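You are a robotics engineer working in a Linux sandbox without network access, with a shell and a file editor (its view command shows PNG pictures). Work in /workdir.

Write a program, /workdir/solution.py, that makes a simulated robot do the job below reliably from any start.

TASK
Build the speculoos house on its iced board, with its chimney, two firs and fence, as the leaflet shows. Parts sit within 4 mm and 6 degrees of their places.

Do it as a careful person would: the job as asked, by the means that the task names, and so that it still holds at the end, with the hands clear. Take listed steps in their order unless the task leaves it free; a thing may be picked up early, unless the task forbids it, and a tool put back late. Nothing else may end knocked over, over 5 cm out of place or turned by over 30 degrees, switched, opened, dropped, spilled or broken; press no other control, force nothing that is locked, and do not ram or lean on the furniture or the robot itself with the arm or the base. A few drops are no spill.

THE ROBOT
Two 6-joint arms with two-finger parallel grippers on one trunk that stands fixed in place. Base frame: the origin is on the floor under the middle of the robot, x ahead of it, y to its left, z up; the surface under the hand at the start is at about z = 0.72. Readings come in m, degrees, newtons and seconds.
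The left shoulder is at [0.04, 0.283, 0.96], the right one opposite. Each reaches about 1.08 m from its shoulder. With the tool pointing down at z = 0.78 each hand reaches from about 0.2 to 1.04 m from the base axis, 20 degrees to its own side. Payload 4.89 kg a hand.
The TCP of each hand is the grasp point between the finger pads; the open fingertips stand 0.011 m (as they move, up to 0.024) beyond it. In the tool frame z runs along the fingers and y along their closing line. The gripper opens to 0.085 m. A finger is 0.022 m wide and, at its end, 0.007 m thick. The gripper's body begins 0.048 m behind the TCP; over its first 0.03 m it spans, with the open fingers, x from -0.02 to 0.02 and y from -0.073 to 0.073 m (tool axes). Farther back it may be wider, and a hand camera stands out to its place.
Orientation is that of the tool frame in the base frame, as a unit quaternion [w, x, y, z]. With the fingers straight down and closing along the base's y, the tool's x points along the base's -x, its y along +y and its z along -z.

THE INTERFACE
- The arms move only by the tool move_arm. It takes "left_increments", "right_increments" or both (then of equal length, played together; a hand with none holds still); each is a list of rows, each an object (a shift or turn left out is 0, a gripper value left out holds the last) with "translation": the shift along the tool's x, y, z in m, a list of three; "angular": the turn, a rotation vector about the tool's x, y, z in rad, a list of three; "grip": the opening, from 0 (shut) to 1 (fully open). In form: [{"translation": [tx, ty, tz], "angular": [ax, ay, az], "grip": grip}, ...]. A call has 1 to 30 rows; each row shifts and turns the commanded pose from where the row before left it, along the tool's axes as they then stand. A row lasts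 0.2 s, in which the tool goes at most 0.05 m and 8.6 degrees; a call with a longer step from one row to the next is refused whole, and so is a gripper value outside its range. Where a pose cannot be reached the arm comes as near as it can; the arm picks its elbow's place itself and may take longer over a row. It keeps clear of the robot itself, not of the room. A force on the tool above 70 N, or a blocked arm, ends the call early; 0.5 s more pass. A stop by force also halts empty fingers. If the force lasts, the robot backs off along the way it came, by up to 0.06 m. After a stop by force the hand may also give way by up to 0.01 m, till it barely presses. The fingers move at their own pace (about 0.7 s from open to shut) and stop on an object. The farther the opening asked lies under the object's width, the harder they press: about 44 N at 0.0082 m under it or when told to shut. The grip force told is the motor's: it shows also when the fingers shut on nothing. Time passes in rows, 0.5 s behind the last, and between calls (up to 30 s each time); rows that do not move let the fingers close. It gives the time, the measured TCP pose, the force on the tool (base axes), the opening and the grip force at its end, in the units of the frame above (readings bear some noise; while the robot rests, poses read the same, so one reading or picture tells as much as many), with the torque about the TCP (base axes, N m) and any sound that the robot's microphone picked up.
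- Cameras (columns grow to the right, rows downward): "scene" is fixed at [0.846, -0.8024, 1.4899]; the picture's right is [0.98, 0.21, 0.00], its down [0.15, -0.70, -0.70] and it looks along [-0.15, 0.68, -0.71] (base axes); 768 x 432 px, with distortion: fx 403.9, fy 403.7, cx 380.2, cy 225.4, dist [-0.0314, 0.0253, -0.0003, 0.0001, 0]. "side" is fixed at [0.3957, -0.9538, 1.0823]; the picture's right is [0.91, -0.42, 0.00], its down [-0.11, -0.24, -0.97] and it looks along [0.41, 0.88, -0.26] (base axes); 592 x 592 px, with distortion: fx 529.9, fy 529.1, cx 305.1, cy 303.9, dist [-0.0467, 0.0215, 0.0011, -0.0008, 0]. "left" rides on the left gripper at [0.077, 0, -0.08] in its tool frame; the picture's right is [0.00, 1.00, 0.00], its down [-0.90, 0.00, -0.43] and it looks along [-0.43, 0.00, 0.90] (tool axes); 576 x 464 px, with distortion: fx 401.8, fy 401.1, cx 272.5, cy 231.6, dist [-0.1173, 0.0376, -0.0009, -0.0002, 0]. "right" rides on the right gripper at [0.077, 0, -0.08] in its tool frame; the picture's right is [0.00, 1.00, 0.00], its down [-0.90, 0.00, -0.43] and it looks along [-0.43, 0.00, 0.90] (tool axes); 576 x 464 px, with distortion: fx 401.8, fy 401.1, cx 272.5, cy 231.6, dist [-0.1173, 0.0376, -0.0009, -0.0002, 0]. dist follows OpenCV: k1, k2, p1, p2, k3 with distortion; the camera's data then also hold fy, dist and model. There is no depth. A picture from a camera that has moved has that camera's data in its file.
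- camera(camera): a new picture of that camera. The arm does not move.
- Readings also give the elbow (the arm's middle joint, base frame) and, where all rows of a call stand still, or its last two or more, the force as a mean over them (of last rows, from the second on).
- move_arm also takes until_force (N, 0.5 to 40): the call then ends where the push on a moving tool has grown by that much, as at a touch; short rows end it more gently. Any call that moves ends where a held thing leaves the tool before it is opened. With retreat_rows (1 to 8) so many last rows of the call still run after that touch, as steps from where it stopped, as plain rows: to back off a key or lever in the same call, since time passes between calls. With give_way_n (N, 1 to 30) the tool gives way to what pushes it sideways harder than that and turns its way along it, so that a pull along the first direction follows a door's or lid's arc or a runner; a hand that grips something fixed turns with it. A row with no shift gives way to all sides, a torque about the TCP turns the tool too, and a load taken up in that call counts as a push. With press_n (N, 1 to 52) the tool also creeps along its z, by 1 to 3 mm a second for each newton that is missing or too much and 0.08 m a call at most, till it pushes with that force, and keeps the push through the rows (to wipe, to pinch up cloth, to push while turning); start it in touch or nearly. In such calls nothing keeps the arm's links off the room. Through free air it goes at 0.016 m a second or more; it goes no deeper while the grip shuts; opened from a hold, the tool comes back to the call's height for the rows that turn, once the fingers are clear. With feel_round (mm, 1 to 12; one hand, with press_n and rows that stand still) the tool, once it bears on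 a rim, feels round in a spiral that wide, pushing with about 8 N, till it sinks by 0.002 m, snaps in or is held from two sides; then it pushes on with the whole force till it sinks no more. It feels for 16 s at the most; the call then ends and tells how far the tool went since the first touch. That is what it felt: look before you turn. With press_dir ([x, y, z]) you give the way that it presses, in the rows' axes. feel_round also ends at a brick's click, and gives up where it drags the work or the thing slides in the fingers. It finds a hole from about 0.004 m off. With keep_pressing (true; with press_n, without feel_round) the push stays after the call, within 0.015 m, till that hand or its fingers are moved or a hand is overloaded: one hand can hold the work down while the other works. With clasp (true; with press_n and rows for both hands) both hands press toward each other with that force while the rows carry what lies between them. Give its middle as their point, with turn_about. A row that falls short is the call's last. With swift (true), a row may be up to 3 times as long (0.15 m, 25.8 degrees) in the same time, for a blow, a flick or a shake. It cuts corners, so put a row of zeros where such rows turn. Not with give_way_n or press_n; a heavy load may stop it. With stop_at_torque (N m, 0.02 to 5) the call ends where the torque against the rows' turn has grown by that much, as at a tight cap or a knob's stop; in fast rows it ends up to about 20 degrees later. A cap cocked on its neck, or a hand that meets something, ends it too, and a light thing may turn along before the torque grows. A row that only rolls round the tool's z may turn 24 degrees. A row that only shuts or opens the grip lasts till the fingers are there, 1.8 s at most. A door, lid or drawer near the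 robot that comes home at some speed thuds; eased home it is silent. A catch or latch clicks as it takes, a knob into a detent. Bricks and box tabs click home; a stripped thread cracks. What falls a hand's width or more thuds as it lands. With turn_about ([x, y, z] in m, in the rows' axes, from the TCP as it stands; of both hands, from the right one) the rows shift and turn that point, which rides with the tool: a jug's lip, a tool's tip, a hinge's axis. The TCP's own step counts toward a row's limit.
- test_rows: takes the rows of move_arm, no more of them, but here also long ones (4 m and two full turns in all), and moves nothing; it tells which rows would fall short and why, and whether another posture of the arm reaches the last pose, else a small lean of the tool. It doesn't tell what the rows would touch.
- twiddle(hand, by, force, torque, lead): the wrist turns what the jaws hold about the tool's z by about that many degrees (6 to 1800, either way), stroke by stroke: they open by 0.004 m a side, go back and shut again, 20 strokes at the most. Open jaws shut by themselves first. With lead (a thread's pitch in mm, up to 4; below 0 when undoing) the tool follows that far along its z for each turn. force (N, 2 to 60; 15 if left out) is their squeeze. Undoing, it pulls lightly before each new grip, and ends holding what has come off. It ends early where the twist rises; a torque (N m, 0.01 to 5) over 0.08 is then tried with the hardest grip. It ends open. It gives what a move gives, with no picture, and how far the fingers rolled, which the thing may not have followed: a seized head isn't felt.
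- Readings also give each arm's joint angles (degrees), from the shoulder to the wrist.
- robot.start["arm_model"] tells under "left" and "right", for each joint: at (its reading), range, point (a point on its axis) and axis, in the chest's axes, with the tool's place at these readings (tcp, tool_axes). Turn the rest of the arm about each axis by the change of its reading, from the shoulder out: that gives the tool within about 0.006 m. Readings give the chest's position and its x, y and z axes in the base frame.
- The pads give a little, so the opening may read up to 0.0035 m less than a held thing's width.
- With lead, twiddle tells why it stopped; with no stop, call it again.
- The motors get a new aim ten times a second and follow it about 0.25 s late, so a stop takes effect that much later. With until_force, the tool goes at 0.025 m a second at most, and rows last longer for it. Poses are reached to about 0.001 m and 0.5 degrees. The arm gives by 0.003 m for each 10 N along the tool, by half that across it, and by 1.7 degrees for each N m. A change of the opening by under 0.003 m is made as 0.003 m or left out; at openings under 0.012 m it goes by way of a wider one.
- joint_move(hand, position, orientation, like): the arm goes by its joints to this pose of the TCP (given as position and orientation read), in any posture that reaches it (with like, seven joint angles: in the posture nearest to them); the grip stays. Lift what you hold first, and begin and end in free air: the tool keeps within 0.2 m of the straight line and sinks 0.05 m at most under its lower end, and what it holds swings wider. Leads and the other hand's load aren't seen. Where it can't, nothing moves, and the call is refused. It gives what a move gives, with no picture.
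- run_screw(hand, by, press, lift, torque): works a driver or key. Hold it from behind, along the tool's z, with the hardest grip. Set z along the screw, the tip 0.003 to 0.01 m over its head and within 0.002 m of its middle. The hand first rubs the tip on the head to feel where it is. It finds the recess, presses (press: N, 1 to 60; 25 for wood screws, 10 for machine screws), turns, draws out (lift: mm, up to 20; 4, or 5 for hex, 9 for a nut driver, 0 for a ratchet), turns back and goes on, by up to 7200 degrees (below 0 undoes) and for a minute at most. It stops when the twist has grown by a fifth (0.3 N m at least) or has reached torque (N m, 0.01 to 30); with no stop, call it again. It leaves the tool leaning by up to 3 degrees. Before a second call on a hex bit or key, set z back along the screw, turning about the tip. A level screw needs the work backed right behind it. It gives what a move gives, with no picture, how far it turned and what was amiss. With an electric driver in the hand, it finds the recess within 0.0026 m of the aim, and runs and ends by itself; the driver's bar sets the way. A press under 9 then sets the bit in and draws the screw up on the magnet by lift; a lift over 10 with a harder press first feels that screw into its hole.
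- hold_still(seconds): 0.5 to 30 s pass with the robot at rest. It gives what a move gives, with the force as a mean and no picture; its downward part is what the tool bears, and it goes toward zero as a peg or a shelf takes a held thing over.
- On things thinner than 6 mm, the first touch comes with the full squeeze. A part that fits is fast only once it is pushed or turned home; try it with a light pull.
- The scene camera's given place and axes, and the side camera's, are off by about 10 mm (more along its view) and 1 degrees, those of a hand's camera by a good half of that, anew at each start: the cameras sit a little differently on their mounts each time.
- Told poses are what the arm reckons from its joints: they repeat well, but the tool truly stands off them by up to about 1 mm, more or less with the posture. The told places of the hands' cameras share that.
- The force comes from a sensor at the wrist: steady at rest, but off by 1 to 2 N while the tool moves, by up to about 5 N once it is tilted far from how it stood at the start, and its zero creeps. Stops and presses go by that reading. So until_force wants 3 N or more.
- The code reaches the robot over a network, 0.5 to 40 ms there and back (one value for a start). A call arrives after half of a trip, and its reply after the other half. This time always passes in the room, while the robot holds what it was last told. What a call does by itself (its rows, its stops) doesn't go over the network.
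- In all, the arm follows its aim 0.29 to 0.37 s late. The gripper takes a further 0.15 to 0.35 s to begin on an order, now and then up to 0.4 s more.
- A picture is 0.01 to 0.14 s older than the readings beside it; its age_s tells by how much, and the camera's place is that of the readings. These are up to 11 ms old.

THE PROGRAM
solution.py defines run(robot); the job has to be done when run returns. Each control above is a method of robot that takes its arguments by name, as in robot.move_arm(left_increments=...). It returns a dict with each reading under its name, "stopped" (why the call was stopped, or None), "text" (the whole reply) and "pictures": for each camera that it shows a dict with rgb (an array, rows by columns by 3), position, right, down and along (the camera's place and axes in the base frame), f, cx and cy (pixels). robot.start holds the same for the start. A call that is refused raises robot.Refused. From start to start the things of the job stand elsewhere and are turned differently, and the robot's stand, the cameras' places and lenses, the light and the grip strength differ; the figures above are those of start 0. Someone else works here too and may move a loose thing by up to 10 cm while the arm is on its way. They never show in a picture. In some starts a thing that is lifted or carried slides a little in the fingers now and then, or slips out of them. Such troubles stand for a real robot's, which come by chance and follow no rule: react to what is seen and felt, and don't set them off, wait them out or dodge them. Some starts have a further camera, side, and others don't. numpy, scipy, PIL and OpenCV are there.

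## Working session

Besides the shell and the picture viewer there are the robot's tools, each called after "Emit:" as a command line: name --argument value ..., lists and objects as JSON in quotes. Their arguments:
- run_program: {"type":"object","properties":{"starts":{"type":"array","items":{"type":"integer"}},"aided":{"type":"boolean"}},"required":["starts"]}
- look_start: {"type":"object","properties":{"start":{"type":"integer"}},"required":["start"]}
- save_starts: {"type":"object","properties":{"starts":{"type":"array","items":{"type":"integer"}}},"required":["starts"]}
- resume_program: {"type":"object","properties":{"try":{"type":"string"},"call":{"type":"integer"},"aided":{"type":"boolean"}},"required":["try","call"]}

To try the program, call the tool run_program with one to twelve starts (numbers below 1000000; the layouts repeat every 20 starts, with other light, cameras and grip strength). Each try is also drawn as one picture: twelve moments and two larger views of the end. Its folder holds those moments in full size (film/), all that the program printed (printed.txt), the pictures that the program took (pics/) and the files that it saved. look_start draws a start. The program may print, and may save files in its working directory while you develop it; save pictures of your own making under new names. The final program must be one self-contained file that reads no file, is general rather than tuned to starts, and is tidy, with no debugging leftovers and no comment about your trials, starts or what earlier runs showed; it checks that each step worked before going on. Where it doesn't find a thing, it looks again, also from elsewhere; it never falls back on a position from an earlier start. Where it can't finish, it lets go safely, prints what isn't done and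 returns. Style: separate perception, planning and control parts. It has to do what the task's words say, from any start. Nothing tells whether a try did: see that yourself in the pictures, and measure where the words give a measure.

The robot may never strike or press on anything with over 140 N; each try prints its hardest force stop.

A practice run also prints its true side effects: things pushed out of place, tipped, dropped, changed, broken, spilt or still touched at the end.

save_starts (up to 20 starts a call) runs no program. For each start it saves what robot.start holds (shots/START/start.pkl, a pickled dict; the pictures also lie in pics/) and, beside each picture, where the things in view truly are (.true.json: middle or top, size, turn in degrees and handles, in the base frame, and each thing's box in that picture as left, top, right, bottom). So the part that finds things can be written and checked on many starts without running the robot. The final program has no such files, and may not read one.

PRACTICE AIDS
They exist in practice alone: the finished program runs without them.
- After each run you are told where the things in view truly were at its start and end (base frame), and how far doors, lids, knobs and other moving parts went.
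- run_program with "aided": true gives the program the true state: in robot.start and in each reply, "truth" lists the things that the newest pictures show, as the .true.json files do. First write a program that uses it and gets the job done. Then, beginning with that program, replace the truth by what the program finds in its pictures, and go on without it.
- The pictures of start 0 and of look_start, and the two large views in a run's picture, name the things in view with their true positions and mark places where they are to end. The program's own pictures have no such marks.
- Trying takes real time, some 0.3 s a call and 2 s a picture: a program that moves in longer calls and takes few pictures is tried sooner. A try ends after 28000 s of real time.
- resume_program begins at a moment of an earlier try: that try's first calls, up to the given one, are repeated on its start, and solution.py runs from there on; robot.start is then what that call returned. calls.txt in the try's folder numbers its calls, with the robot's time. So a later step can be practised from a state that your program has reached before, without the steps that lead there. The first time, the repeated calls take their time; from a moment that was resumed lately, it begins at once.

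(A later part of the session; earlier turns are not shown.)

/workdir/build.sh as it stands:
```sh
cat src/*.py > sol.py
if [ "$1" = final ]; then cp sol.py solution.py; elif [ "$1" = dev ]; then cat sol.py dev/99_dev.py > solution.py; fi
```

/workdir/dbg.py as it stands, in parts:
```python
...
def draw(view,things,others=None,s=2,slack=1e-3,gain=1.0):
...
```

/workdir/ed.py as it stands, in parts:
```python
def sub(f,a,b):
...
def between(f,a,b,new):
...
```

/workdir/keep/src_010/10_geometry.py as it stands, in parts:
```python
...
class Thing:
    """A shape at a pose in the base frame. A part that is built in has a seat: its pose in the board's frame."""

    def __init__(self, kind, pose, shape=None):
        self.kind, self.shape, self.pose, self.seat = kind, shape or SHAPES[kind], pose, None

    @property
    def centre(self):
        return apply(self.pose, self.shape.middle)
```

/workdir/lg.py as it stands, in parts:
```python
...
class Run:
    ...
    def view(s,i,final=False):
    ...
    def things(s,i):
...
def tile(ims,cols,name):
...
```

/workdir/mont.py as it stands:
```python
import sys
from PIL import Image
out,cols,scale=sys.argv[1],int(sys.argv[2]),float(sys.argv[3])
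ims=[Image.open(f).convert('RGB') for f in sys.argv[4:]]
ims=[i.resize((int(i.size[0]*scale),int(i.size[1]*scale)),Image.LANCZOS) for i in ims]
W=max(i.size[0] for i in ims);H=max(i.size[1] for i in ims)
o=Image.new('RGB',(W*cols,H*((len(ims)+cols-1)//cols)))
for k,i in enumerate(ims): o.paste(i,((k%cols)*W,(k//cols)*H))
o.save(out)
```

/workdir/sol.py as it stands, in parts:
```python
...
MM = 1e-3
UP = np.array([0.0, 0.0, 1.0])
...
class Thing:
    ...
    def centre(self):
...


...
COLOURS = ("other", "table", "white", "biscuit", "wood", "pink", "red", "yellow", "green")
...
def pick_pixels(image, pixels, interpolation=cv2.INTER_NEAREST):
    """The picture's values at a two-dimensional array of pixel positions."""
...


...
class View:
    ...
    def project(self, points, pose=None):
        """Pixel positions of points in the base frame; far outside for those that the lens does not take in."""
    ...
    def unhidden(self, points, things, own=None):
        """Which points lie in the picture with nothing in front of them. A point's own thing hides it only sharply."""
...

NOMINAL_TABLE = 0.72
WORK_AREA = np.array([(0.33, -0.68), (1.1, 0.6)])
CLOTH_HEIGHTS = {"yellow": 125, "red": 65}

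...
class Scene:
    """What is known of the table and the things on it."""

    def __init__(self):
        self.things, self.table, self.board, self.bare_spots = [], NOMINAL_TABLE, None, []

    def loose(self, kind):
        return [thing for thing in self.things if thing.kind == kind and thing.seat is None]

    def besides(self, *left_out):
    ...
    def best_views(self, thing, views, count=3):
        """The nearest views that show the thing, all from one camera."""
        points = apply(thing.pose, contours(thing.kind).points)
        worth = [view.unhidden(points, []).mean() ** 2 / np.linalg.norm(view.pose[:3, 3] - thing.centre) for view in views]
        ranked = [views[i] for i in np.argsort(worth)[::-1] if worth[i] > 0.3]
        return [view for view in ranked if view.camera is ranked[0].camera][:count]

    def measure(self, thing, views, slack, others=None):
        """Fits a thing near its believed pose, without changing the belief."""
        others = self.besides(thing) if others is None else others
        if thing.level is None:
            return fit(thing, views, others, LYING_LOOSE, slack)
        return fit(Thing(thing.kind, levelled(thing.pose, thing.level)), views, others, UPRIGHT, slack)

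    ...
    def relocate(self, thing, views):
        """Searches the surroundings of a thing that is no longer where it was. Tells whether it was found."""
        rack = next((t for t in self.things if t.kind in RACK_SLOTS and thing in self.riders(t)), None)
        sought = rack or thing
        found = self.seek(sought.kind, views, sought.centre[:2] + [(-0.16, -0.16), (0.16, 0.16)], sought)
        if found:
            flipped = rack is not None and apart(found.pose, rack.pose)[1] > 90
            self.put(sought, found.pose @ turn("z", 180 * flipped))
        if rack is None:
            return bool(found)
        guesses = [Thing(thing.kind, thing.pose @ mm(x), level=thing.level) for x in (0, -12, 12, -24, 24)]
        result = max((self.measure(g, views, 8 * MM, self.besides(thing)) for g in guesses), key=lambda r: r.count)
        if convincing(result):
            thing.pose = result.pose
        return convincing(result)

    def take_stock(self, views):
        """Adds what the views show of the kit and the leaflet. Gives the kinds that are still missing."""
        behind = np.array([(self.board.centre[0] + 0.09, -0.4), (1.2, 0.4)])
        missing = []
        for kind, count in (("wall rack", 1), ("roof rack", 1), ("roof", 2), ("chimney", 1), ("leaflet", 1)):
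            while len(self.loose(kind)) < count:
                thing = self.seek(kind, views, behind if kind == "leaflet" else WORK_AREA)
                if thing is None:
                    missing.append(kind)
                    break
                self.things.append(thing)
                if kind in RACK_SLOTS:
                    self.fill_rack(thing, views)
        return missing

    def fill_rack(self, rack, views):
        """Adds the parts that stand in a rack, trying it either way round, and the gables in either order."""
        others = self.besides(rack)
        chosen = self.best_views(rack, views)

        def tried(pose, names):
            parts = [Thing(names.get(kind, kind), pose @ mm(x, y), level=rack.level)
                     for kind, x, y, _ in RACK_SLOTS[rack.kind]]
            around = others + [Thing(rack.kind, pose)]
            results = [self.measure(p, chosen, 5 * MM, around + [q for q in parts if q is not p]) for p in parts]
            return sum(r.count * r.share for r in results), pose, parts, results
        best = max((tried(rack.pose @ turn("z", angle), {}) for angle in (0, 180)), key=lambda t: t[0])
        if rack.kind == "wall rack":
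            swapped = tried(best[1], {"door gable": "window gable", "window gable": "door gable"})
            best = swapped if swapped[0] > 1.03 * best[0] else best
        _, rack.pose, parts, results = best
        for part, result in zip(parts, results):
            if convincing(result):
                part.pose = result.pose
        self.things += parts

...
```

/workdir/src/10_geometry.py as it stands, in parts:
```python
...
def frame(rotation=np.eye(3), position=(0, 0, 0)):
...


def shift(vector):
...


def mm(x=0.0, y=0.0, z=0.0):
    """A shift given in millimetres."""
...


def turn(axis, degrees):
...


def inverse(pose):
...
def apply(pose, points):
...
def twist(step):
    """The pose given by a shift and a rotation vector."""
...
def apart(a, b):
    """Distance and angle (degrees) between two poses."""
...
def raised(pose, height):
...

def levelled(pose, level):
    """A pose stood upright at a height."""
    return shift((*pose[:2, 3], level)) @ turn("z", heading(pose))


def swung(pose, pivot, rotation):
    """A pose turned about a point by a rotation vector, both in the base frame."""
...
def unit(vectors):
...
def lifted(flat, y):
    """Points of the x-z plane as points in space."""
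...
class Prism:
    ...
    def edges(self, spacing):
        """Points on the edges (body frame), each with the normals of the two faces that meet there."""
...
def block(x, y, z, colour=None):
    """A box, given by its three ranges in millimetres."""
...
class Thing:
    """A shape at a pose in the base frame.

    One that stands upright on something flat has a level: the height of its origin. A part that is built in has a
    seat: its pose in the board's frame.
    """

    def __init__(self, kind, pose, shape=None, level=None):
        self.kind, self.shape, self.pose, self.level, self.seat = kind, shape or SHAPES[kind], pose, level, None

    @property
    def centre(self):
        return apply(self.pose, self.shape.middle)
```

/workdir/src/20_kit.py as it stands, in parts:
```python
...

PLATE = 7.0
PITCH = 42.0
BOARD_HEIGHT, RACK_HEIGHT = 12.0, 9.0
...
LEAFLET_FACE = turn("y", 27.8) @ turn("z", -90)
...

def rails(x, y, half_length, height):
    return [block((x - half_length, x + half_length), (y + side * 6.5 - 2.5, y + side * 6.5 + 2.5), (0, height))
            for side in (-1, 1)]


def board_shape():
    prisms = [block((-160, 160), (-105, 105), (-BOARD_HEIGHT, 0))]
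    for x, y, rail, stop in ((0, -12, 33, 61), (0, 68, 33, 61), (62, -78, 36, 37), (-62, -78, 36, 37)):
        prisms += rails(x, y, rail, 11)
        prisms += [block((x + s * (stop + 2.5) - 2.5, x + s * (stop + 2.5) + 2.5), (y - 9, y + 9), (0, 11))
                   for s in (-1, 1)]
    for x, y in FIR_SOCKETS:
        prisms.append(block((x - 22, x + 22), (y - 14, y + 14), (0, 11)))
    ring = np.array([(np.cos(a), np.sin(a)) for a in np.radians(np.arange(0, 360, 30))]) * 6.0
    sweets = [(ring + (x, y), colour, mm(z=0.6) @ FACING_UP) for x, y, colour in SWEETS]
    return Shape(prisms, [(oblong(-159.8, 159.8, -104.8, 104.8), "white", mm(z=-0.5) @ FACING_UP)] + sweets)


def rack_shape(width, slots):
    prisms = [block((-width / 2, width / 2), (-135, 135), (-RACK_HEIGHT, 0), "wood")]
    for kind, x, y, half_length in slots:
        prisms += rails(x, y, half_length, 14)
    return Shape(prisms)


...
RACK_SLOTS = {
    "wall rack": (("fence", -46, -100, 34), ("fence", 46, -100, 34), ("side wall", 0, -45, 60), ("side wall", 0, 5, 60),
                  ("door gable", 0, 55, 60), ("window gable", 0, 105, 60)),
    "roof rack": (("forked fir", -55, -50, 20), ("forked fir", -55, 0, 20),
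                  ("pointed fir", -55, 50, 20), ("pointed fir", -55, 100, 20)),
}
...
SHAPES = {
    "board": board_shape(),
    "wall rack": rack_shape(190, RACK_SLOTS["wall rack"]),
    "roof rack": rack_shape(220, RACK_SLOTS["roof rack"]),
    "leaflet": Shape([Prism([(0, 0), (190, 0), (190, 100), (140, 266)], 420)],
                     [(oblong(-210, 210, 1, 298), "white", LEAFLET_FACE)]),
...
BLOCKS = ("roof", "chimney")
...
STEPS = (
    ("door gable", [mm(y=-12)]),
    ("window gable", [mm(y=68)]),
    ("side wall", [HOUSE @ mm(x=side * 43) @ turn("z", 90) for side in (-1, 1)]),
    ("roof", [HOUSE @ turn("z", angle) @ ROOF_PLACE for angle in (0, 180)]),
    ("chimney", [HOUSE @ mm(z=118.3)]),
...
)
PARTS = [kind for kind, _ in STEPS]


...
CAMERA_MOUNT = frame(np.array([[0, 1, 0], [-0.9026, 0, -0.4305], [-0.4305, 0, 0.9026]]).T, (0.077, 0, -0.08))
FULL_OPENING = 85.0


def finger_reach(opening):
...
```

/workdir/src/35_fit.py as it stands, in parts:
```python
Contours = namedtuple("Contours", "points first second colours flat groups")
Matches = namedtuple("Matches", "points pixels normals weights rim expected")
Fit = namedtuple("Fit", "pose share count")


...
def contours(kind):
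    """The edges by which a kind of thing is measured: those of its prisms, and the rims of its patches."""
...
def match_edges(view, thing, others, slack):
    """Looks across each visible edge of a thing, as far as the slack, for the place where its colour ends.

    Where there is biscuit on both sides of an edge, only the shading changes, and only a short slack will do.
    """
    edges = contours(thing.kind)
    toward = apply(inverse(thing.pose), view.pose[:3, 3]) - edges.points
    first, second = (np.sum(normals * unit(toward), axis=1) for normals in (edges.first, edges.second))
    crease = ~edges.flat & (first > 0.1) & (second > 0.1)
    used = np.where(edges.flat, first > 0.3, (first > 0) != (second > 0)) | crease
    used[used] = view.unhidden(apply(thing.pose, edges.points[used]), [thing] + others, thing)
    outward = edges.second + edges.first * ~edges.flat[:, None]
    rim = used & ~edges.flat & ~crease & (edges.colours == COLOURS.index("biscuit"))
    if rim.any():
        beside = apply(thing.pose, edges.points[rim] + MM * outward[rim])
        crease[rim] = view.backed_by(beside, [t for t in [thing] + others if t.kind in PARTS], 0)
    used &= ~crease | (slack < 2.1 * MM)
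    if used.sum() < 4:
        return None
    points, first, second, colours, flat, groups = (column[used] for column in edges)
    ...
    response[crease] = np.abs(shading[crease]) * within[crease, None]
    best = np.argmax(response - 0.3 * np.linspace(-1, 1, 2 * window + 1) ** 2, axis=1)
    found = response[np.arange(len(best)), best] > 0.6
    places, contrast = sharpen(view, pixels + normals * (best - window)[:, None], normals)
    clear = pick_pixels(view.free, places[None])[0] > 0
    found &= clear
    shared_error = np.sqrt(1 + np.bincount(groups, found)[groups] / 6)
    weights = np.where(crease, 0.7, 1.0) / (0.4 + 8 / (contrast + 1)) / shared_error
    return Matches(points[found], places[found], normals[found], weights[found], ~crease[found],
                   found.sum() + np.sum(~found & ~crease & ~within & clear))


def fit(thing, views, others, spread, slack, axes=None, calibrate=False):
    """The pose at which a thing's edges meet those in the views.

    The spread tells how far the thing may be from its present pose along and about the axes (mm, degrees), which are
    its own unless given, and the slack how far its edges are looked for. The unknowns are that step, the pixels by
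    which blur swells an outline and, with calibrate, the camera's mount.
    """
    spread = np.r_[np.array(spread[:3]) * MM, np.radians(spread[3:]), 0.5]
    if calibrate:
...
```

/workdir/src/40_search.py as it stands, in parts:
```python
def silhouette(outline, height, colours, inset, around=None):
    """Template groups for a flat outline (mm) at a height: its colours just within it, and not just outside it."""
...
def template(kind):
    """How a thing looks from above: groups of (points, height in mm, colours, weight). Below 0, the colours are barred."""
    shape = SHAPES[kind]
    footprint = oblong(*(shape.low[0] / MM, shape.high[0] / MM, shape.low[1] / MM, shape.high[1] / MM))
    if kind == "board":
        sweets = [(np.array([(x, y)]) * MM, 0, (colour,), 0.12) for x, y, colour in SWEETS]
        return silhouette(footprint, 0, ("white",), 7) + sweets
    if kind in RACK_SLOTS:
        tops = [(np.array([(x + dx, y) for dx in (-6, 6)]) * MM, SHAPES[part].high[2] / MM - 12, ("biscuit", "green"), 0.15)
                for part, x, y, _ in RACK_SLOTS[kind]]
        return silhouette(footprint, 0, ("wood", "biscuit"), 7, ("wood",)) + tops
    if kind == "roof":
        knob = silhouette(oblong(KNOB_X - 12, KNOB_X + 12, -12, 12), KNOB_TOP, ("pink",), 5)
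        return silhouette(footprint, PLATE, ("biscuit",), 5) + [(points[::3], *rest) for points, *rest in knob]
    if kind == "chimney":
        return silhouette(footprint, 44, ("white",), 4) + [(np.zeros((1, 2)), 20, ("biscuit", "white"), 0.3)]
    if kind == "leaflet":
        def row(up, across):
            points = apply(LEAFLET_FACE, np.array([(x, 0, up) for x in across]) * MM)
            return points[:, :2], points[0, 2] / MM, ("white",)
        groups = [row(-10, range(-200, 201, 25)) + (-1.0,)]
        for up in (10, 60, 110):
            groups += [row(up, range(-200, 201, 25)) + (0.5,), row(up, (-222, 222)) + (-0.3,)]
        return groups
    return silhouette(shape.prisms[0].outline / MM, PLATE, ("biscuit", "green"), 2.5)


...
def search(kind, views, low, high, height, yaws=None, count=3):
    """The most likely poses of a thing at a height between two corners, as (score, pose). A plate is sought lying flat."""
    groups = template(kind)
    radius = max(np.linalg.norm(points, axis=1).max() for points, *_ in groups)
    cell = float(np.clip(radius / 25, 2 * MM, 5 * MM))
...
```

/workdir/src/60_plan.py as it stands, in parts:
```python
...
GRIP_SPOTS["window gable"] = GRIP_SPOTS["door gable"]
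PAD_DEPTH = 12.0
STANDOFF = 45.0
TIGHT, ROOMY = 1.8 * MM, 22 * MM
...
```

View /workdir/v/a.png

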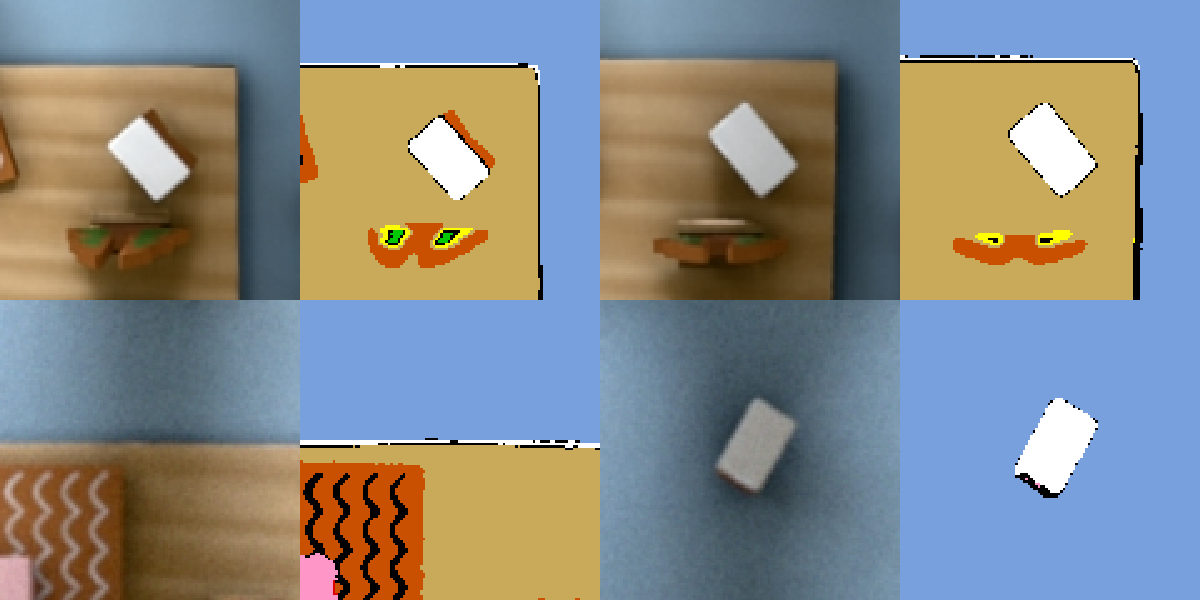

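```bash
cd /workdir && for s in 104 113; do grep -B3 -A3 "TAKE" runs/013_start$s/trace.txt | tail -12 | grep -E "TAKE|fit.*\[[0-9]+\]" | head -3| cut -c1-130; grep -A3 TAKE runs/013_start$s/trace.txt | tail -9 | head -4 | cut -c1-130; done; cat > t13.py <<'EOF'
from lg import *
ims=[]
for s,i,k in (('104',39,'side wall'),('113',77,'forked fir')):
    r=Run('013_start'+s); v=r.view(i); W=r.things(i); P=min((t for t in W if t.kind==k and t.seat is None),key=lambda t:t.centre[0])
    ims.append(draw(v,[P],W,s=2,slack=8e-3,gain=1.3)[:700])
tile(ims,2,'a')
EOF
OMP_NUM_THREADS=1 python3 t13.py; python3 mont.py v/a.png 1 0.65 v/a.png
```

```text
 330.1 TAKE side wall left [635.6 266.5 729. ] y-88.2 t[0.  0.1] spot [ 0.  0. 58.] lean 0
 335.8    fit side wall [39] [3.6 0.3 0. ] [-0.  -0.   0.7] 0.72 242 
 337.6    fit side wall [40] [-1.5  0.4  0. ] [ 0. -0.  0.] 0.65 141 
 330.1 TAKE side wall left [635.6 266.5 729. ] y-88.2 t[0.  0.1] spot [ 0.  0. 58.] lean 0
 335.8    fit side wall [39] [3.6 0.3 0. ] [-0.  -0.   0.7] 0.72 242 
 337.6    fit side wall [40] [-1.5  0.4  0. ] [ 0. -0.  0.] 0.65 141 
 337.6    fit side wall [39, 40] [1.  1.  0.1] [-0.  -0.  -0.2] 0.54 286 
 745.7 TAKE forked fir right [ 668.3 -238.7  729.2] y-84.8 t[ 0.  -0.3] spot [ 0.  0. 56.] lean 0
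 753.8    fit forked fir [77] [ 2.1 -1.1  0. ] [-0.   0.  -0.3] 0.57 200 
 756.0    fit forked fir [78] [-0.8  1.   0. ] [-0.   0.   0.4] 0.73 118 
 745.7 TAKE forked fir right [ 668.3 -238.7  729.2] y-84.8 t[ 0.  -0.3] spot [ 0.  0. 56.] lean 0
 753.8    fit forked fir [77] [ 2.1 -1.1  0. ] [-0.   0.  -0.3] 0.57 200 
 756.0    fit forked fir [78] [-0.8  1.   0. ] [-0.   0.   0.4] 0.73 118 
 756.0    fit forked fir [77, 78] [ 0.3 -0.3  0.1] [-0.   0.  -0.1] 0.50 255 
```

View /workdir/v/a.png

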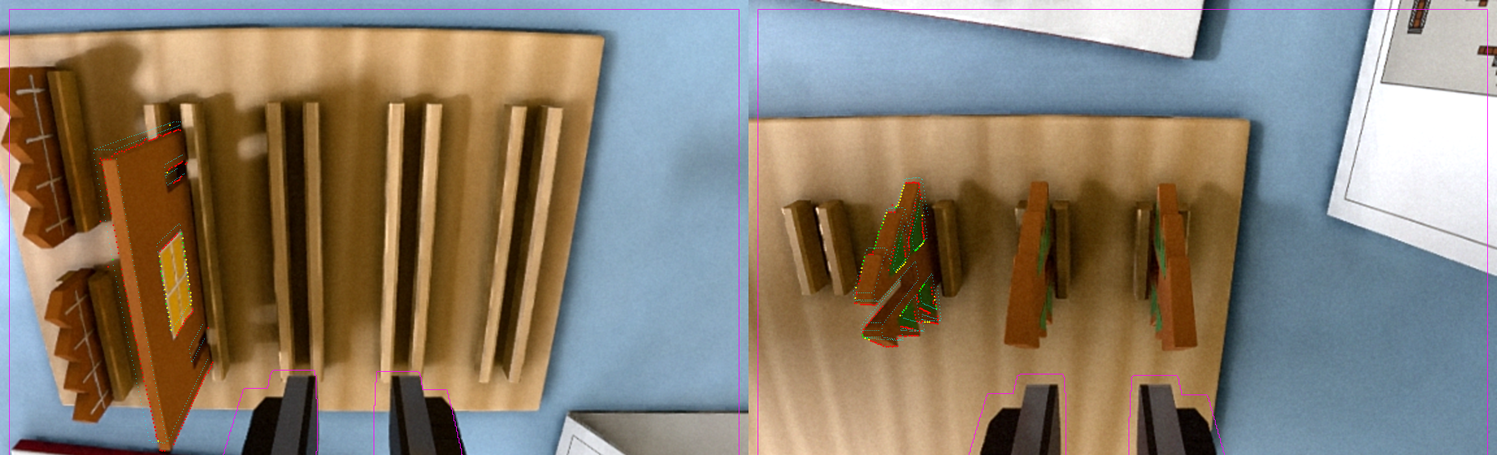

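```bash
cd /workdir
cat ed.py; python3 - <<'EOF'
from ed import *
sub('10_geometry.py','''    """A shape at a pose in the base frame.

    One that stands upright on something flat has a level: the height of its origin. A part that is built in has a
    seat: its pose in the board's frame.
    """

    def __init__(self, kind, pose, shape=None, level=None):
        self.kind, self.shape, self.pose, self.level, self.seat = kind, shape or SHAPES[kind], pose, level, None
''','''    """A shape at a pose in the base frame. A part that is built in has a seat: its pose in the board's frame."""

    def __init__(self, kind, pose, shape=None):
        self.kind, self.shape, self.pose, self.seat = kind, shape or SHAPES[kind], pose, None
''')
sub('10_geometry.py','''def levelled(pose''','''def tilt(pose):
    return np.degrees(np.arccos(min(pose[2, 2], 1.0)))


def levelled(pose''')
sub('20_kit.py','''def rails(x, y, half_length, height):
    return [block((x - half_length, x + half_length), (y + side * 6.5 - 2.5, y + side * 6.5 + 2.5), (0, height))
            for side in (-1, 1)]''','''def rails(x, y, half_length, height, groove):
    return [block((x - half_length, x + half_length), (low, low + 5), (0, height))
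            for low in (y - groove / 2 - 5, y + groove / 2)]''')
sub('20_kit.py','rails(x, y, rail, 11)','rails(x, y, rail, 11, 8)')
sub('20_kit.py','rails(x, y, half_length, 14)','rails(x, y, half_length, 14, 10)')
sub('20_kit.py','''PARTS = [kind for kind, _ in STEPS]
''','''SEATS = dict(STEPS)
PARTS = list(SEATS)


def seatings(kind, seat):
    """The poses in which a part fills a seat: all but the roof halves fit it either way round."""
    return [seat @ turn("z", angle) for angle in ((0,) if kind == "roof" else (0, 180))]
''')
# fit
sub('35_fit.py','''Matches = namedtuple("Matches", "points pixels normals weights rim expected")
Fit = namedtuple("Fit", "pose share count")
''','''Matches = namedtuple("Matches", "points pixels normals weights rim scale expected")


class Fit(namedtuple("Fit", "pose count expected")):
    """A measured pose, with the number of edge points that agree with it and the number that should."""

    @property
    def share(self):
        return self.count / max(self.expected, 1)

    @property
    def is_convincing(self):
        return self.share >= 0.55 and self.count >= 25
''')
between('35_fit.py','    used = np.where(edges.flat','    outward = edges.second','''    used = np.where(edges.flat, first > 0.3, ((first > 0) != (second > 0)) & (np.maximum(first, second) > 0.1)) | crease
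    within_face = edges.points - MM * np.where((first > second)[:, None], edges.second, edges.first) * ~edges.flat[:, None]
    used[used] = view.unhidden(apply(thing.pose, edges.points[used]), [thing] + others, thing)
    used[used] = view.unhidden(apply(thing.pose, within_face[used]), [thing], thing)
''')
sub('35_fit.py','''    return Matches(points[found], places[found], normals[found], weights[found], ~crease[found],
                   found.sum() + np.sum(~found & ~crease & ~within & clear))
''','''    return Matches(apply(thing.pose, points[found]), places[found], normals[found], weights[found], ~crease[found],
                   scale[found], found.sum() + np.sum(~found & ~crease & ~within & clear))
''')
s=open('src/35_fit.py').read(); s=s[:s.index('def fit(')]+'''def fit(things, views, others, spread, slack, axes=None, calibrate=False):
    """The pose of the first of some things, moved as one, at which their edges meet those in the views.

    The spread tells how far they may be from their present poses along and about the axes (mm, degrees), which are the
    first thing's unless given, and the slack how far their edges are looked for. The unknowns are that step, the
    pixels by which blur swells an outline and, with calibrate, the camera's mount.
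    """
    spread = np.r_[np.array(spread[:3]) * MM, np.radians(spread[3:]), 0.5]
    if calibrate:
        spread = np.r_[spread, [6 * MM] * 3, np.radians([1.0] * 3)]
    axes, step = things[0].pose if axes is None else axes, np.zeros(len(spread))

    def motion(at):
        return axes @ twist(at[:6]) @ inverse(axes)

    def misses(at):
        since = motion(at) @ inverse(matched_at)
        return np.concatenate([
            np.sum((view.project(apply(since, m.points), view.told @ twist(at[7:]) if calibrate else None) - m.pixels)
                   * m.normals, axis=1) + at[6] * m.rim for view, m in pairs])

    for reach in (slack, slack, max(slack / 2, 2 * MM), max(slack / 4, 2 * MM), 1.5 * MM, 1.2 * MM):
        matched_at = motion(step)
        trials = [Thing(thing.kind, matched_at @ thing.pose) for thing in things]
        pairs = [(view, match_edges(view, trial, others + [t for t in trials if t is not trial], reach))
                 for view in views for trial in trials]
        pairs = [(view, m) for view, m in pairs if m]
        expected = sum(m.expected for _, m in pairs)
        if sum(len(m.points) for _, m in pairs) < 8:
            return Fit(things[0].pose, 0, expected)
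        weights = np.concatenate([m.weights for _, m in pairs])
        base = misses(step)
        slopes = np.column_stack([(misses(step + 1e-5 * axis) - base) / 1e-5 for axis in np.eye(len(step))]) * spread
        change = np.zeros(len(step))
        for scale in np.geomspace(max(np.percentile(np.abs(base), 95), 0.7), 0.7, 8):
            trust = weights ** 2 / (1 + ((base + slopes @ change) / scale) ** 2)
            change = -np.linalg.solve(slopes.T @ (slopes * trust[:, None]) + np.eye(len(step)),
                                      slopes.T @ (base * trust) + step / spread)
        step = step + change * spread
        if calibrate:
            views[0].camera.mount = twist(step[7:])
    near = np.concatenate([m.scale for _, m in pairs]) * (0.4 if len(views) == 1 else 0.8) * MM
    agreeing = np.abs(misses(step)) < np.maximum(near, 1.5 if len(views) == 1 else 2.0)
    return Fit(motion(step) @ things[0].pose, int(agreeing.sum()), expected)
'''
open('src/35_fit.py','w').write(s)
s=open('src/40_search.py').read()
s=s.replace('''    if kind == "leaflet":
        def row(up, across):
            points = apply(LEAFLET_FACE, np.array([(x, 0, up) for x in across]) * MM)
            return points[:, :2], points[0, 2] / MM, ("white",)
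        groups = [row(-10, range(-200, 201, 25)) + (-1.0,)]
        for up in (10, 60, 110):
            groups += [row(up, range(-200, 201, 25)) + (0.5,), row(up, (-222, 222)) + (-0.3,)]
        return groups
    return silhouette(shape.prisms[0].outline / MM, PLATE, ("biscuit", "green"), 2.5)
''','''
    def leaflet_row(up, across, weight):
        points = apply(LEAFLET_FACE, np.array([(x, 0, up) for x in across]) * MM)
        return points[:, :2], points[0, 2] / MM, ("white",), weight
    groups = [leaflet_row(-10, range(-200, 201, 25), -1.0)]
    for up in (10, 60, 110):
        groups += [leaflet_row(up, range(-200, 201, 25), 0.5), leaflet_row(up, (-222, 222), -0.3)]
    return groups
''').replace(' as (score, pose). A plate is sought lying flat."""',' as (score, pose)."""')
s+='''

def covered(view, things, margin):
    """A mask of the pixels that the things cover, grown by a margin."""
    mask = np.zeros(view.labels.shape, np.uint8)
    for thing in things:
        own = np.zeros_like(mask)
        for prism in thing.shape.prisms:
            front, back = (np.clip(view.project(apply(thing.pose @ prism.place, lifted(prism.outline, side * prism.half))),
                                   -3000, 3000).astype(np.int32) for side in (-1, 1))
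            sides = np.stack([front, np.roll(front, 1, axis=0), np.roll(back, 1, axis=0), back], axis=1)
            for face in [front, back, *sides]:
                cv2.fillPoly(own, [face], 1)
        reach = int(min(margin * view.focal[0] / np.linalg.norm(view.pose[:3, 3] - thing.centre), 12))
        mask |= cv2.dilate(own, np.ones((2 * reach + 1, 2 * reach + 1), np.uint8))
    return mask > 0


def unexplained(view, kind, others):
    """For each pixel: 1 if it looks like a kind of part and no other thing accounts for it, below 0 if it does not."""
    brown = np.isin(view.labels, [COLOURS.index(c) for c in ("biscuit", "green")]).astype(np.uint8)
    brown = cv2.morphologyEx(cv2.morphologyEx(brown, cv2.MORPH_CLOSE, np.ones((5, 5))), cv2.MORPH_OPEN, np.ones((3, 3)))
    extra = view.labels == COLOURS.index({"roof": "pink", "chimney": "white"}.get(kind, "yellow"))
    size = 2 * int(14 * MM * view.focal[0] / (view.pose[2, 3] - NOMINAL_TABLE)) + 1
    enclosed = cv2.morphologyEx(brown, cv2.MORPH_CLOSE, np.ones((2 * size, 2 * size))) > 0
    worth = np.where(brown > 0, 1.0, np.where(extra & (enclosed | (kind in BLOCKS)), 0.0, -1.0))
    taken = covered(view, [t for t in others if t.kind in PARTS + ["leaflet", "cloth"]], 2 * MM)
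    return (np.where(taken, np.minimum(worth, 0.15), worth) * view.free).astype(np.float32)


def search_any_way_up(kind, views, others, middle, reach, table, count=6):
    """The poses in which a part best covers the biscuit that is not accounted for, within reach of a point.

    Random poses around the likeliest points are bettered by random steps that grow ever smaller.
    """
    shape, random = SHAPES[kind], np.random.default_rng(0)
    faces = [prism.faces(shape.radius / 7) for prism in shape.prisms]
    points, normals = (np.concatenate(column) for column in zip(*faces))
    points, corners = points - shape.middle, shape.corners - shape.middle
    maps = [unexplained(view, kind, others) for view in views]

    def blurred(blur):
        return [cv2.GaussianBlur(image, (0, 0), blur * view.focal[0] / (view.pose[2, 3] - table))
                for view, image in zip(views, maps)]

    def worth(images, turns, centres):
        matrices = Rotation.from_quat(turns).as_matrix()
        placed, total = points @ matrices.transpose(0, 2, 1) + centres[:, None], 0
        for view, image in zip(views, images):
            facing = np.einsum("nji,nj->ni", matrices, unit(view.pose[:3, 3] - centres)) @ normals.T
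            total = total + np.sum(pick_pixels(image, view.project(placed), cv2.INTER_LINEAR) * np.maximum(facing, 0), 1)
        sunk = table - centres[:, 2] - (matrices[:, 2] @ corners.T).min(1)
        return total / len(points) - 20 * np.maximum(sunk, 0)

    ranges = [np.arange(c - reach, c + reach, 6 * MM) for c in middle[:2]] + [table + np.arange(4, 160, 6) * MM]
    cells = np.stack(np.meshgrid(*ranges), axis=-1).reshape(len(ranges[1]), -1, 3)
    likely = np.mean([pick_pixels(image, view.project(cells)) for view, image in zip(views, blurred(4 * MM))], axis=0)
    chances = np.maximum(likely.ravel() - 0.5 * max(likely.max(), 0.2), 0)
    if not chances.any():
        return []
    centres = cells.reshape(-1, 3)[random.choice(len(chances), 3000, p=chances / chances.sum())]
    lying = Rotation.from_euler("xz", np.c_[random.choice([0, 90, 90], 1500), random.uniform(0, 360, 1500)], degrees=True)
    turns = np.r_[lying.as_quat(), unit(random.normal(size=(1500, 4)))]
    for stride, kept, trials in ((8, 240, 12), (6, 120, 24), (4, 60, 40), (2.5, 40, 40), (1.5, 30, 40)):
        images = blurred(stride * MM / 2)
        scores = worth(images, turns, centres)
        best = np.argsort(-scores)[:kept]
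        turns, centres, scores = turns[best], centres[best], scores[best]
        for _ in range(3):
            steps = random.normal(size=(kept * trials, 6)) * random.uniform(0.2, 1, (kept * trials, 1)) * stride * MM
            turned = Rotation.from_rotvec(steps[:, 3:] * 2 / shape.radius) * Rotation.from_quat(turns.repeat(trials, 0))
            turned, moved = turned.as_quat(), centres.repeat(trials, 0) + steps[:, :3]
            tried = worth(images, turned, moved)
            pick = np.argmax(tried.reshape(kept, trials), axis=1) + trials * np.arange(kept)
            better = tried[pick] > scores
            turns[better], centres[better], scores[better] = turned[pick][better], moved[pick][better], tried[pick][better]
    found = []
    for index in np.argsort(-scores):
        pose = frame(Rotation.from_quat(turns[index]).as_matrix(), centres[index]) @ shift(-shape.middle)
        if all(min(apart(pose, same)[1] for same in seatings(kind, other)) > 12 for other in found):
            found.append(pose)
    return found[:count]
'''
open('src/40_search.py','w').write(s)
sub('20_kit.py','PLATE = 7.0\n','NOMINAL_TABLE = 0.72\nPLATE = 7.0\n')
EOF
cat > src/45_scene.py <<'EOF'


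# How far a thing may be from where it is believed to be, along and about its axes (mm, degrees).
UPRIGHT = (8, 8, 0.7, 0.03, 0.02, 3)
ANY_WAY = (10, 10, 6, 8, 8, 10)
HELD_FAST = (0.1, 0.5, 0.05, 0.05, 0.02, 0.15)
HELD_AFTER_SLIDE = (1, 0.5, 2, 0.05, 2, 0.15)

SEATED_WITHIN = (3 * MM, 4.0)
WORK_AREA = np.array([(0.33, -0.68), (1.1, 0.6)])
CLOTH_HEIGHTS = {"yellow": 125, "red": 65}


class Scene:
    """What is known of the table and the things on it."""

    def __init__(self):
        self.things, self.table, self.board, self.bare_spots = [], NOMINAL_TABLE, None, []

    def loose(self, kind):
        return [thing for thing in self.things if thing.kind == kind and thing.seat is None]

    def seated(self):
        return [thing for thing in self.things if thing.seat is not None]

    def besides(self, *left_out):
        return [thing for thing in self.things if thing not in left_out]

    def riders(self, base):
        """The parts that stand on the board or on a rack."""
        if base.kind in PARTS:
            return []
        feet = [(t, apply(inverse(base.pose), t.pose[:3, 3])) for t in self.things if t.kind in PARTS]
        return [t for t, foot in feet if np.all(np.abs(foot[:2]) < base.shape.high[:2])
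                and (t.seat is not None or abs(foot[2]) < 5 * MM)]

    def level_under(self, pose):
        """The height of the table, the racks or the board, if a part at that pose stands upright there."""
        levels = self.table + np.array([0, RACK_HEIGHT, BOARD_HEIGHT]) * MM
        on_board = self.board and np.all(np.abs(apply(inverse(self.board.pose), pose[:3, 3])[:2]) < (0.16, 0.105))
        level = levels[2] if on_board else min(levels[:2], key=lambda height: abs(height - pose[2, 3]))
        return level if tilt(pose) < 2.5 and abs(level - pose[2, 3]) < 4.6 * MM else None

    def nearest_seat(self, kind, pose):
        """The seat that a part at a pose comes nearest to filling, and how far off it is (m, degrees)."""
        middle = shift(SHAPES[kind].middle)
        options = [(seat, *apart(self.board.pose @ seat @ middle, pose @ middle))
                   for place in SEATS[kind] for seat in seatings(kind, place)]
        return min(options, key=lambda option: option[1] + option[2] * MM)

    def put(self, thing, pose):
        """Believes a thing to be at a pose, together with what stands on it. A part may thereby turn out seated."""
        for rider in self.riders(thing):
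            rider.pose = pose @ inverse(thing.pose) @ rider.pose
        thing.pose, thing.seat = pose, None
        if thing.kind in PARTS:
            seat, distance, angle = self.nearest_seat(thing.kind, pose)
            if distance < SEATED_WITHIN[0] and angle < SEATED_WITHIN[1]:
                thing.pose, thing.seat = self.board.pose @ seat, seat

    # Measuring

    def best_views(self, thing, views, count=3):
        """The nearest views that show the thing, all from one camera."""
        points = apply(thing.pose, contours(thing.kind).points)
        worth = [view.unhidden(points, []).mean() ** 2 / np.linalg.norm(view.pose[:3, 3] - thing.centre) for view in views]
        ranked = [views[i] for i in np.argsort(worth)[::-1] if worth[i] > 0.3]
        return [view for view in ranked if view.camera is ranked[0].camera][:count]

    def measure(self, thing, views, slack, others=None):
        """Fits a thing near its believed pose, without changing the belief.

        The board is fitted together with what is built on it. A part that stands upright is measured more exactly by
        taking it to be so.
        """
        others = self.besides(thing) if others is None else others
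        if thing.kind not in PARTS:
            level = self.table + {"board": BOARD_HEIGHT, "leaflet": 0}.get(thing.kind, RACK_HEIGHT) * MM
            whole = [thing] + (self.seated() if thing is self.board else [])
            to_level = levelled(thing.pose, level) @ inverse(thing.pose)
            return fit([Thing(t.kind, to_level @ t.pose) for t in whole], views,
                       [t for t in others if t not in whole], UPRIGHT, slack)
        free = fit([thing], views, others, ANY_WAY, slack)
        starts = [levelled(pose, level) for pose in (free.pose, thing.pose) if (level := self.level_under(pose))]
        upright = max((fit([Thing(thing.kind, start)], views, others, UPRIGHT, slack) for start in starts),
                      key=lambda result: result.count, default=free)
        return free if free.count > 1.2 * upright.count else upright

    def measure_held(self, part, view):
        """Fits a part in the fingers: as it was, or else after sliding down and swinging by its own weight."""
        pads, others = view.tool @ mm(z=PAD_DEPTH), self.besides(part)
        lever = apply(inverse(pads), part.centre) @ np.cross(-UP @ pads[:3, :3], (0, 1, 0))
        swinging = lever ** 2 / (lever ** 2 + (13 * MM) ** 2)

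        def after(drop):
            pose = swung(part.pose, pads[:3, 3], pads[:3, 1] * drop * swinging / (lever + 1e-9))
            return fit([Thing(part.kind, raised(pose, drop * (swinging - 1)))], [view], others, HELD_AFTER_SLIDE, 2 * MM, pads)
        fast = fit([part], [view], others, HELD_FAST, 2 * MM, pads)
        slid = max((after(drop * MM) for drop in (2, 5, 9, 14, 20)), key=lambda result: result.count * result.share)
        sunk = part.centre[2] - apply(slid.pose, part.shape.middle)[2]
        return slid if slid.is_convincing and slid.count > 1.2 * fast.count + 5 and sunk > 2 * MM else fast

    def review(self, views):
        """Updates the board and those parts that the views show clearly, but for those that are built over."""
        result = self.measure(self.board, views, 4 * MM)
        if result.is_convincing:
            self.put(self.board, result.pose)
        for part in [thing for thing in self.things if thing.kind in PARTS]:
            result = self.measure(part, views, 10 * MM)
            distance, angle = apart(result.pose, part.pose)
            if result.share > 0.7 and result.count > 80 and (distance > 2.5 * MM or angle > 3):
                as_believed = fit([part], views, self.besides(part), (1, 1, 1, 1, 1, 1), 2 * MM)
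                if result.count > 1.3 * as_believed.count:
                    self.put(part, result.pose)

    # Searching

    def seek(self, kind, views, area=WORK_AREA, missed=None):
        """Searches an area for a further thing of a kind, right way up, or for one that is missed. Gives it or None."""
        height = {"board": BOARD_HEIGHT, "leaflet": 0}.get(kind, RACK_HEIGHT / 2 if kind in PARTS else RACK_HEIGHT)
        yaws = range(-30, 31, 3) if kind == "leaflet" else None
        others = self.besides(missed, *(self.riders(missed) if missed else ()))
        known = [t for t in others if t.kind.split()[-1] == kind.split()[-1]]
        found = search(kind, views, *area, self.table + height * MM, yaws, 4)
        found = [(score, pose) for score, pose in found if all(apart(t.pose, pose)[0] > 0.5 * t.shape.radius for t in known)]
        for score, pose in found:
            if score < max(0.3, 0.7 * found[0][0]):
                break
            guesses = [Thing(kind, pose @ turn("z", angle)) for angle in ((0, 180) if kind == "board" else (0,))]
            for count in (3, 1):
                chosen = self.best_views(guesses[0], views, count)
                result = max((self.measure(guess, chosen, 8 * MM, others) for guess in guesses), key=lambda r: r.count)
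                if result.is_convincing:
                    return Thing(kind, result.pose)
        return None

    def relocate(self, thing, views, reach):
        """Searches the surroundings of a thing that is no longer where it was. Tells whether it was found."""
        for base in [t for t in self.things if t.kind in ("board", *RACK_SLOTS) and thing in [t] + self.riders(t)]:
            found = self.seek(base.kind, views, base.centre[:2] + [(-0.12, -0.12), (0.12, 0.12)], base)
            if found:
                flipped = base.kind != "board" and apart(found.pose, base.pose)[1] > 90
                self.put(base, found.pose @ turn("z", 180 * flipped))
            if base is thing:
                return bool(found)
        others = self.besides(thing)
        guesses = [thing.pose] + search_any_way_up(thing.kind, views, others, thing.centre, reach, self.table)
        results = [self.measure(Thing(thing.kind, pose), views, 5 * MM, others) for pose in guesses]
        result = max(results, key=lambda r: r.count * r.share)
        if result.is_convincing:
            self.put(thing, result.pose)
        return result.is_convincing

    def take_stock(self, views):
        """Adds what the views show of the kit and the leaflet. Gives the kinds that are still missing."""
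        behind = np.array([(self.board.centre[0] + 0.09, -0.4), (1.2, 0.4)])
        missing = []
        for kind, count in (("wall rack", 1), ("roof rack", 1), ("roof", 2), ("chimney", 1), ("leaflet", 1)):
            while len(self.loose(kind)) < count:
                thing = self.seek(kind, views, behind if kind == "leaflet" else WORK_AREA)
                if thing is None:
                    missing.append(kind)
                    break
                self.things.append(thing)
                if kind in RACK_SLOTS:
                    self.fill_rack(thing, views)
        return missing

    def fill_rack(self, rack, views):
        """Adds the parts that stand in a rack, trying it either way round, and the gables in either order."""
        others = self.besides(rack)
        chosen = self.best_views(rack, views)

        def tried(pose, names):
            parts = [Thing(names.get(kind, kind), pose @ mm(x, y)) for kind, x, y, _ in RACK_SLOTS[rack.kind]]
            around = others + [Thing(rack.kind, pose)]
            results = [fit([p], chosen, around + [q for q in parts if q is not p], UPRIGHT, 5 * MM) for p in parts]
            return sum(r.count * r.share for r in results), pose, parts, results
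        best = max((tried(rack.pose @ turn("z", angle), {}) for angle in (0, 180)), key=lambda t: t[0])
        if rack.kind == "wall rack":
            swapped = tried(best[1], {"door gable": "window gable", "window gable": "door gable"})
            best = swapped if swapped[0] > 1.03 * best[0] else best
        _, rack.pose, parts, results = best
        for part, result in zip(parts, results):
            if result.is_convincing:
                part.pose = result.pose
        self.things += parts

EOF
sed -n '/def map_table/,$p' keep/src_013/45_scene.py | sed '1s/^ */    /' >> src/45_scene.py
python3 - <<'EOF'
from ed import *
sub('60_plan.py','PAD_DEPTH = 12.0\n','')
sub('20_kit.py','FULL_OPENING = 85.0\n','FULL_OPENING = 85.0\nPAD_DEPTH = 12.0\n')
EOF
sh build.sh dev; python3 -c "import sol"
```

```text
def sub(f,a,b):
    f='/workdir/src/'+f if '/' not in f else f
    s=open(f).read(); assert s.count(a)==1,(f,a,s.count(a)); open(f,'w').write(s.replace(a,b))
def between(f,a,b,new):
    f='/workdir/src/'+f if '/' not in f else f
    s=open(f).read(); assert s.count(a)==1,(f,a,s.count(a)); i=s.index(a); j=s.index(b,i) if b else len(s); open(f,'w').write(s[:i]+new+s[j:])
```

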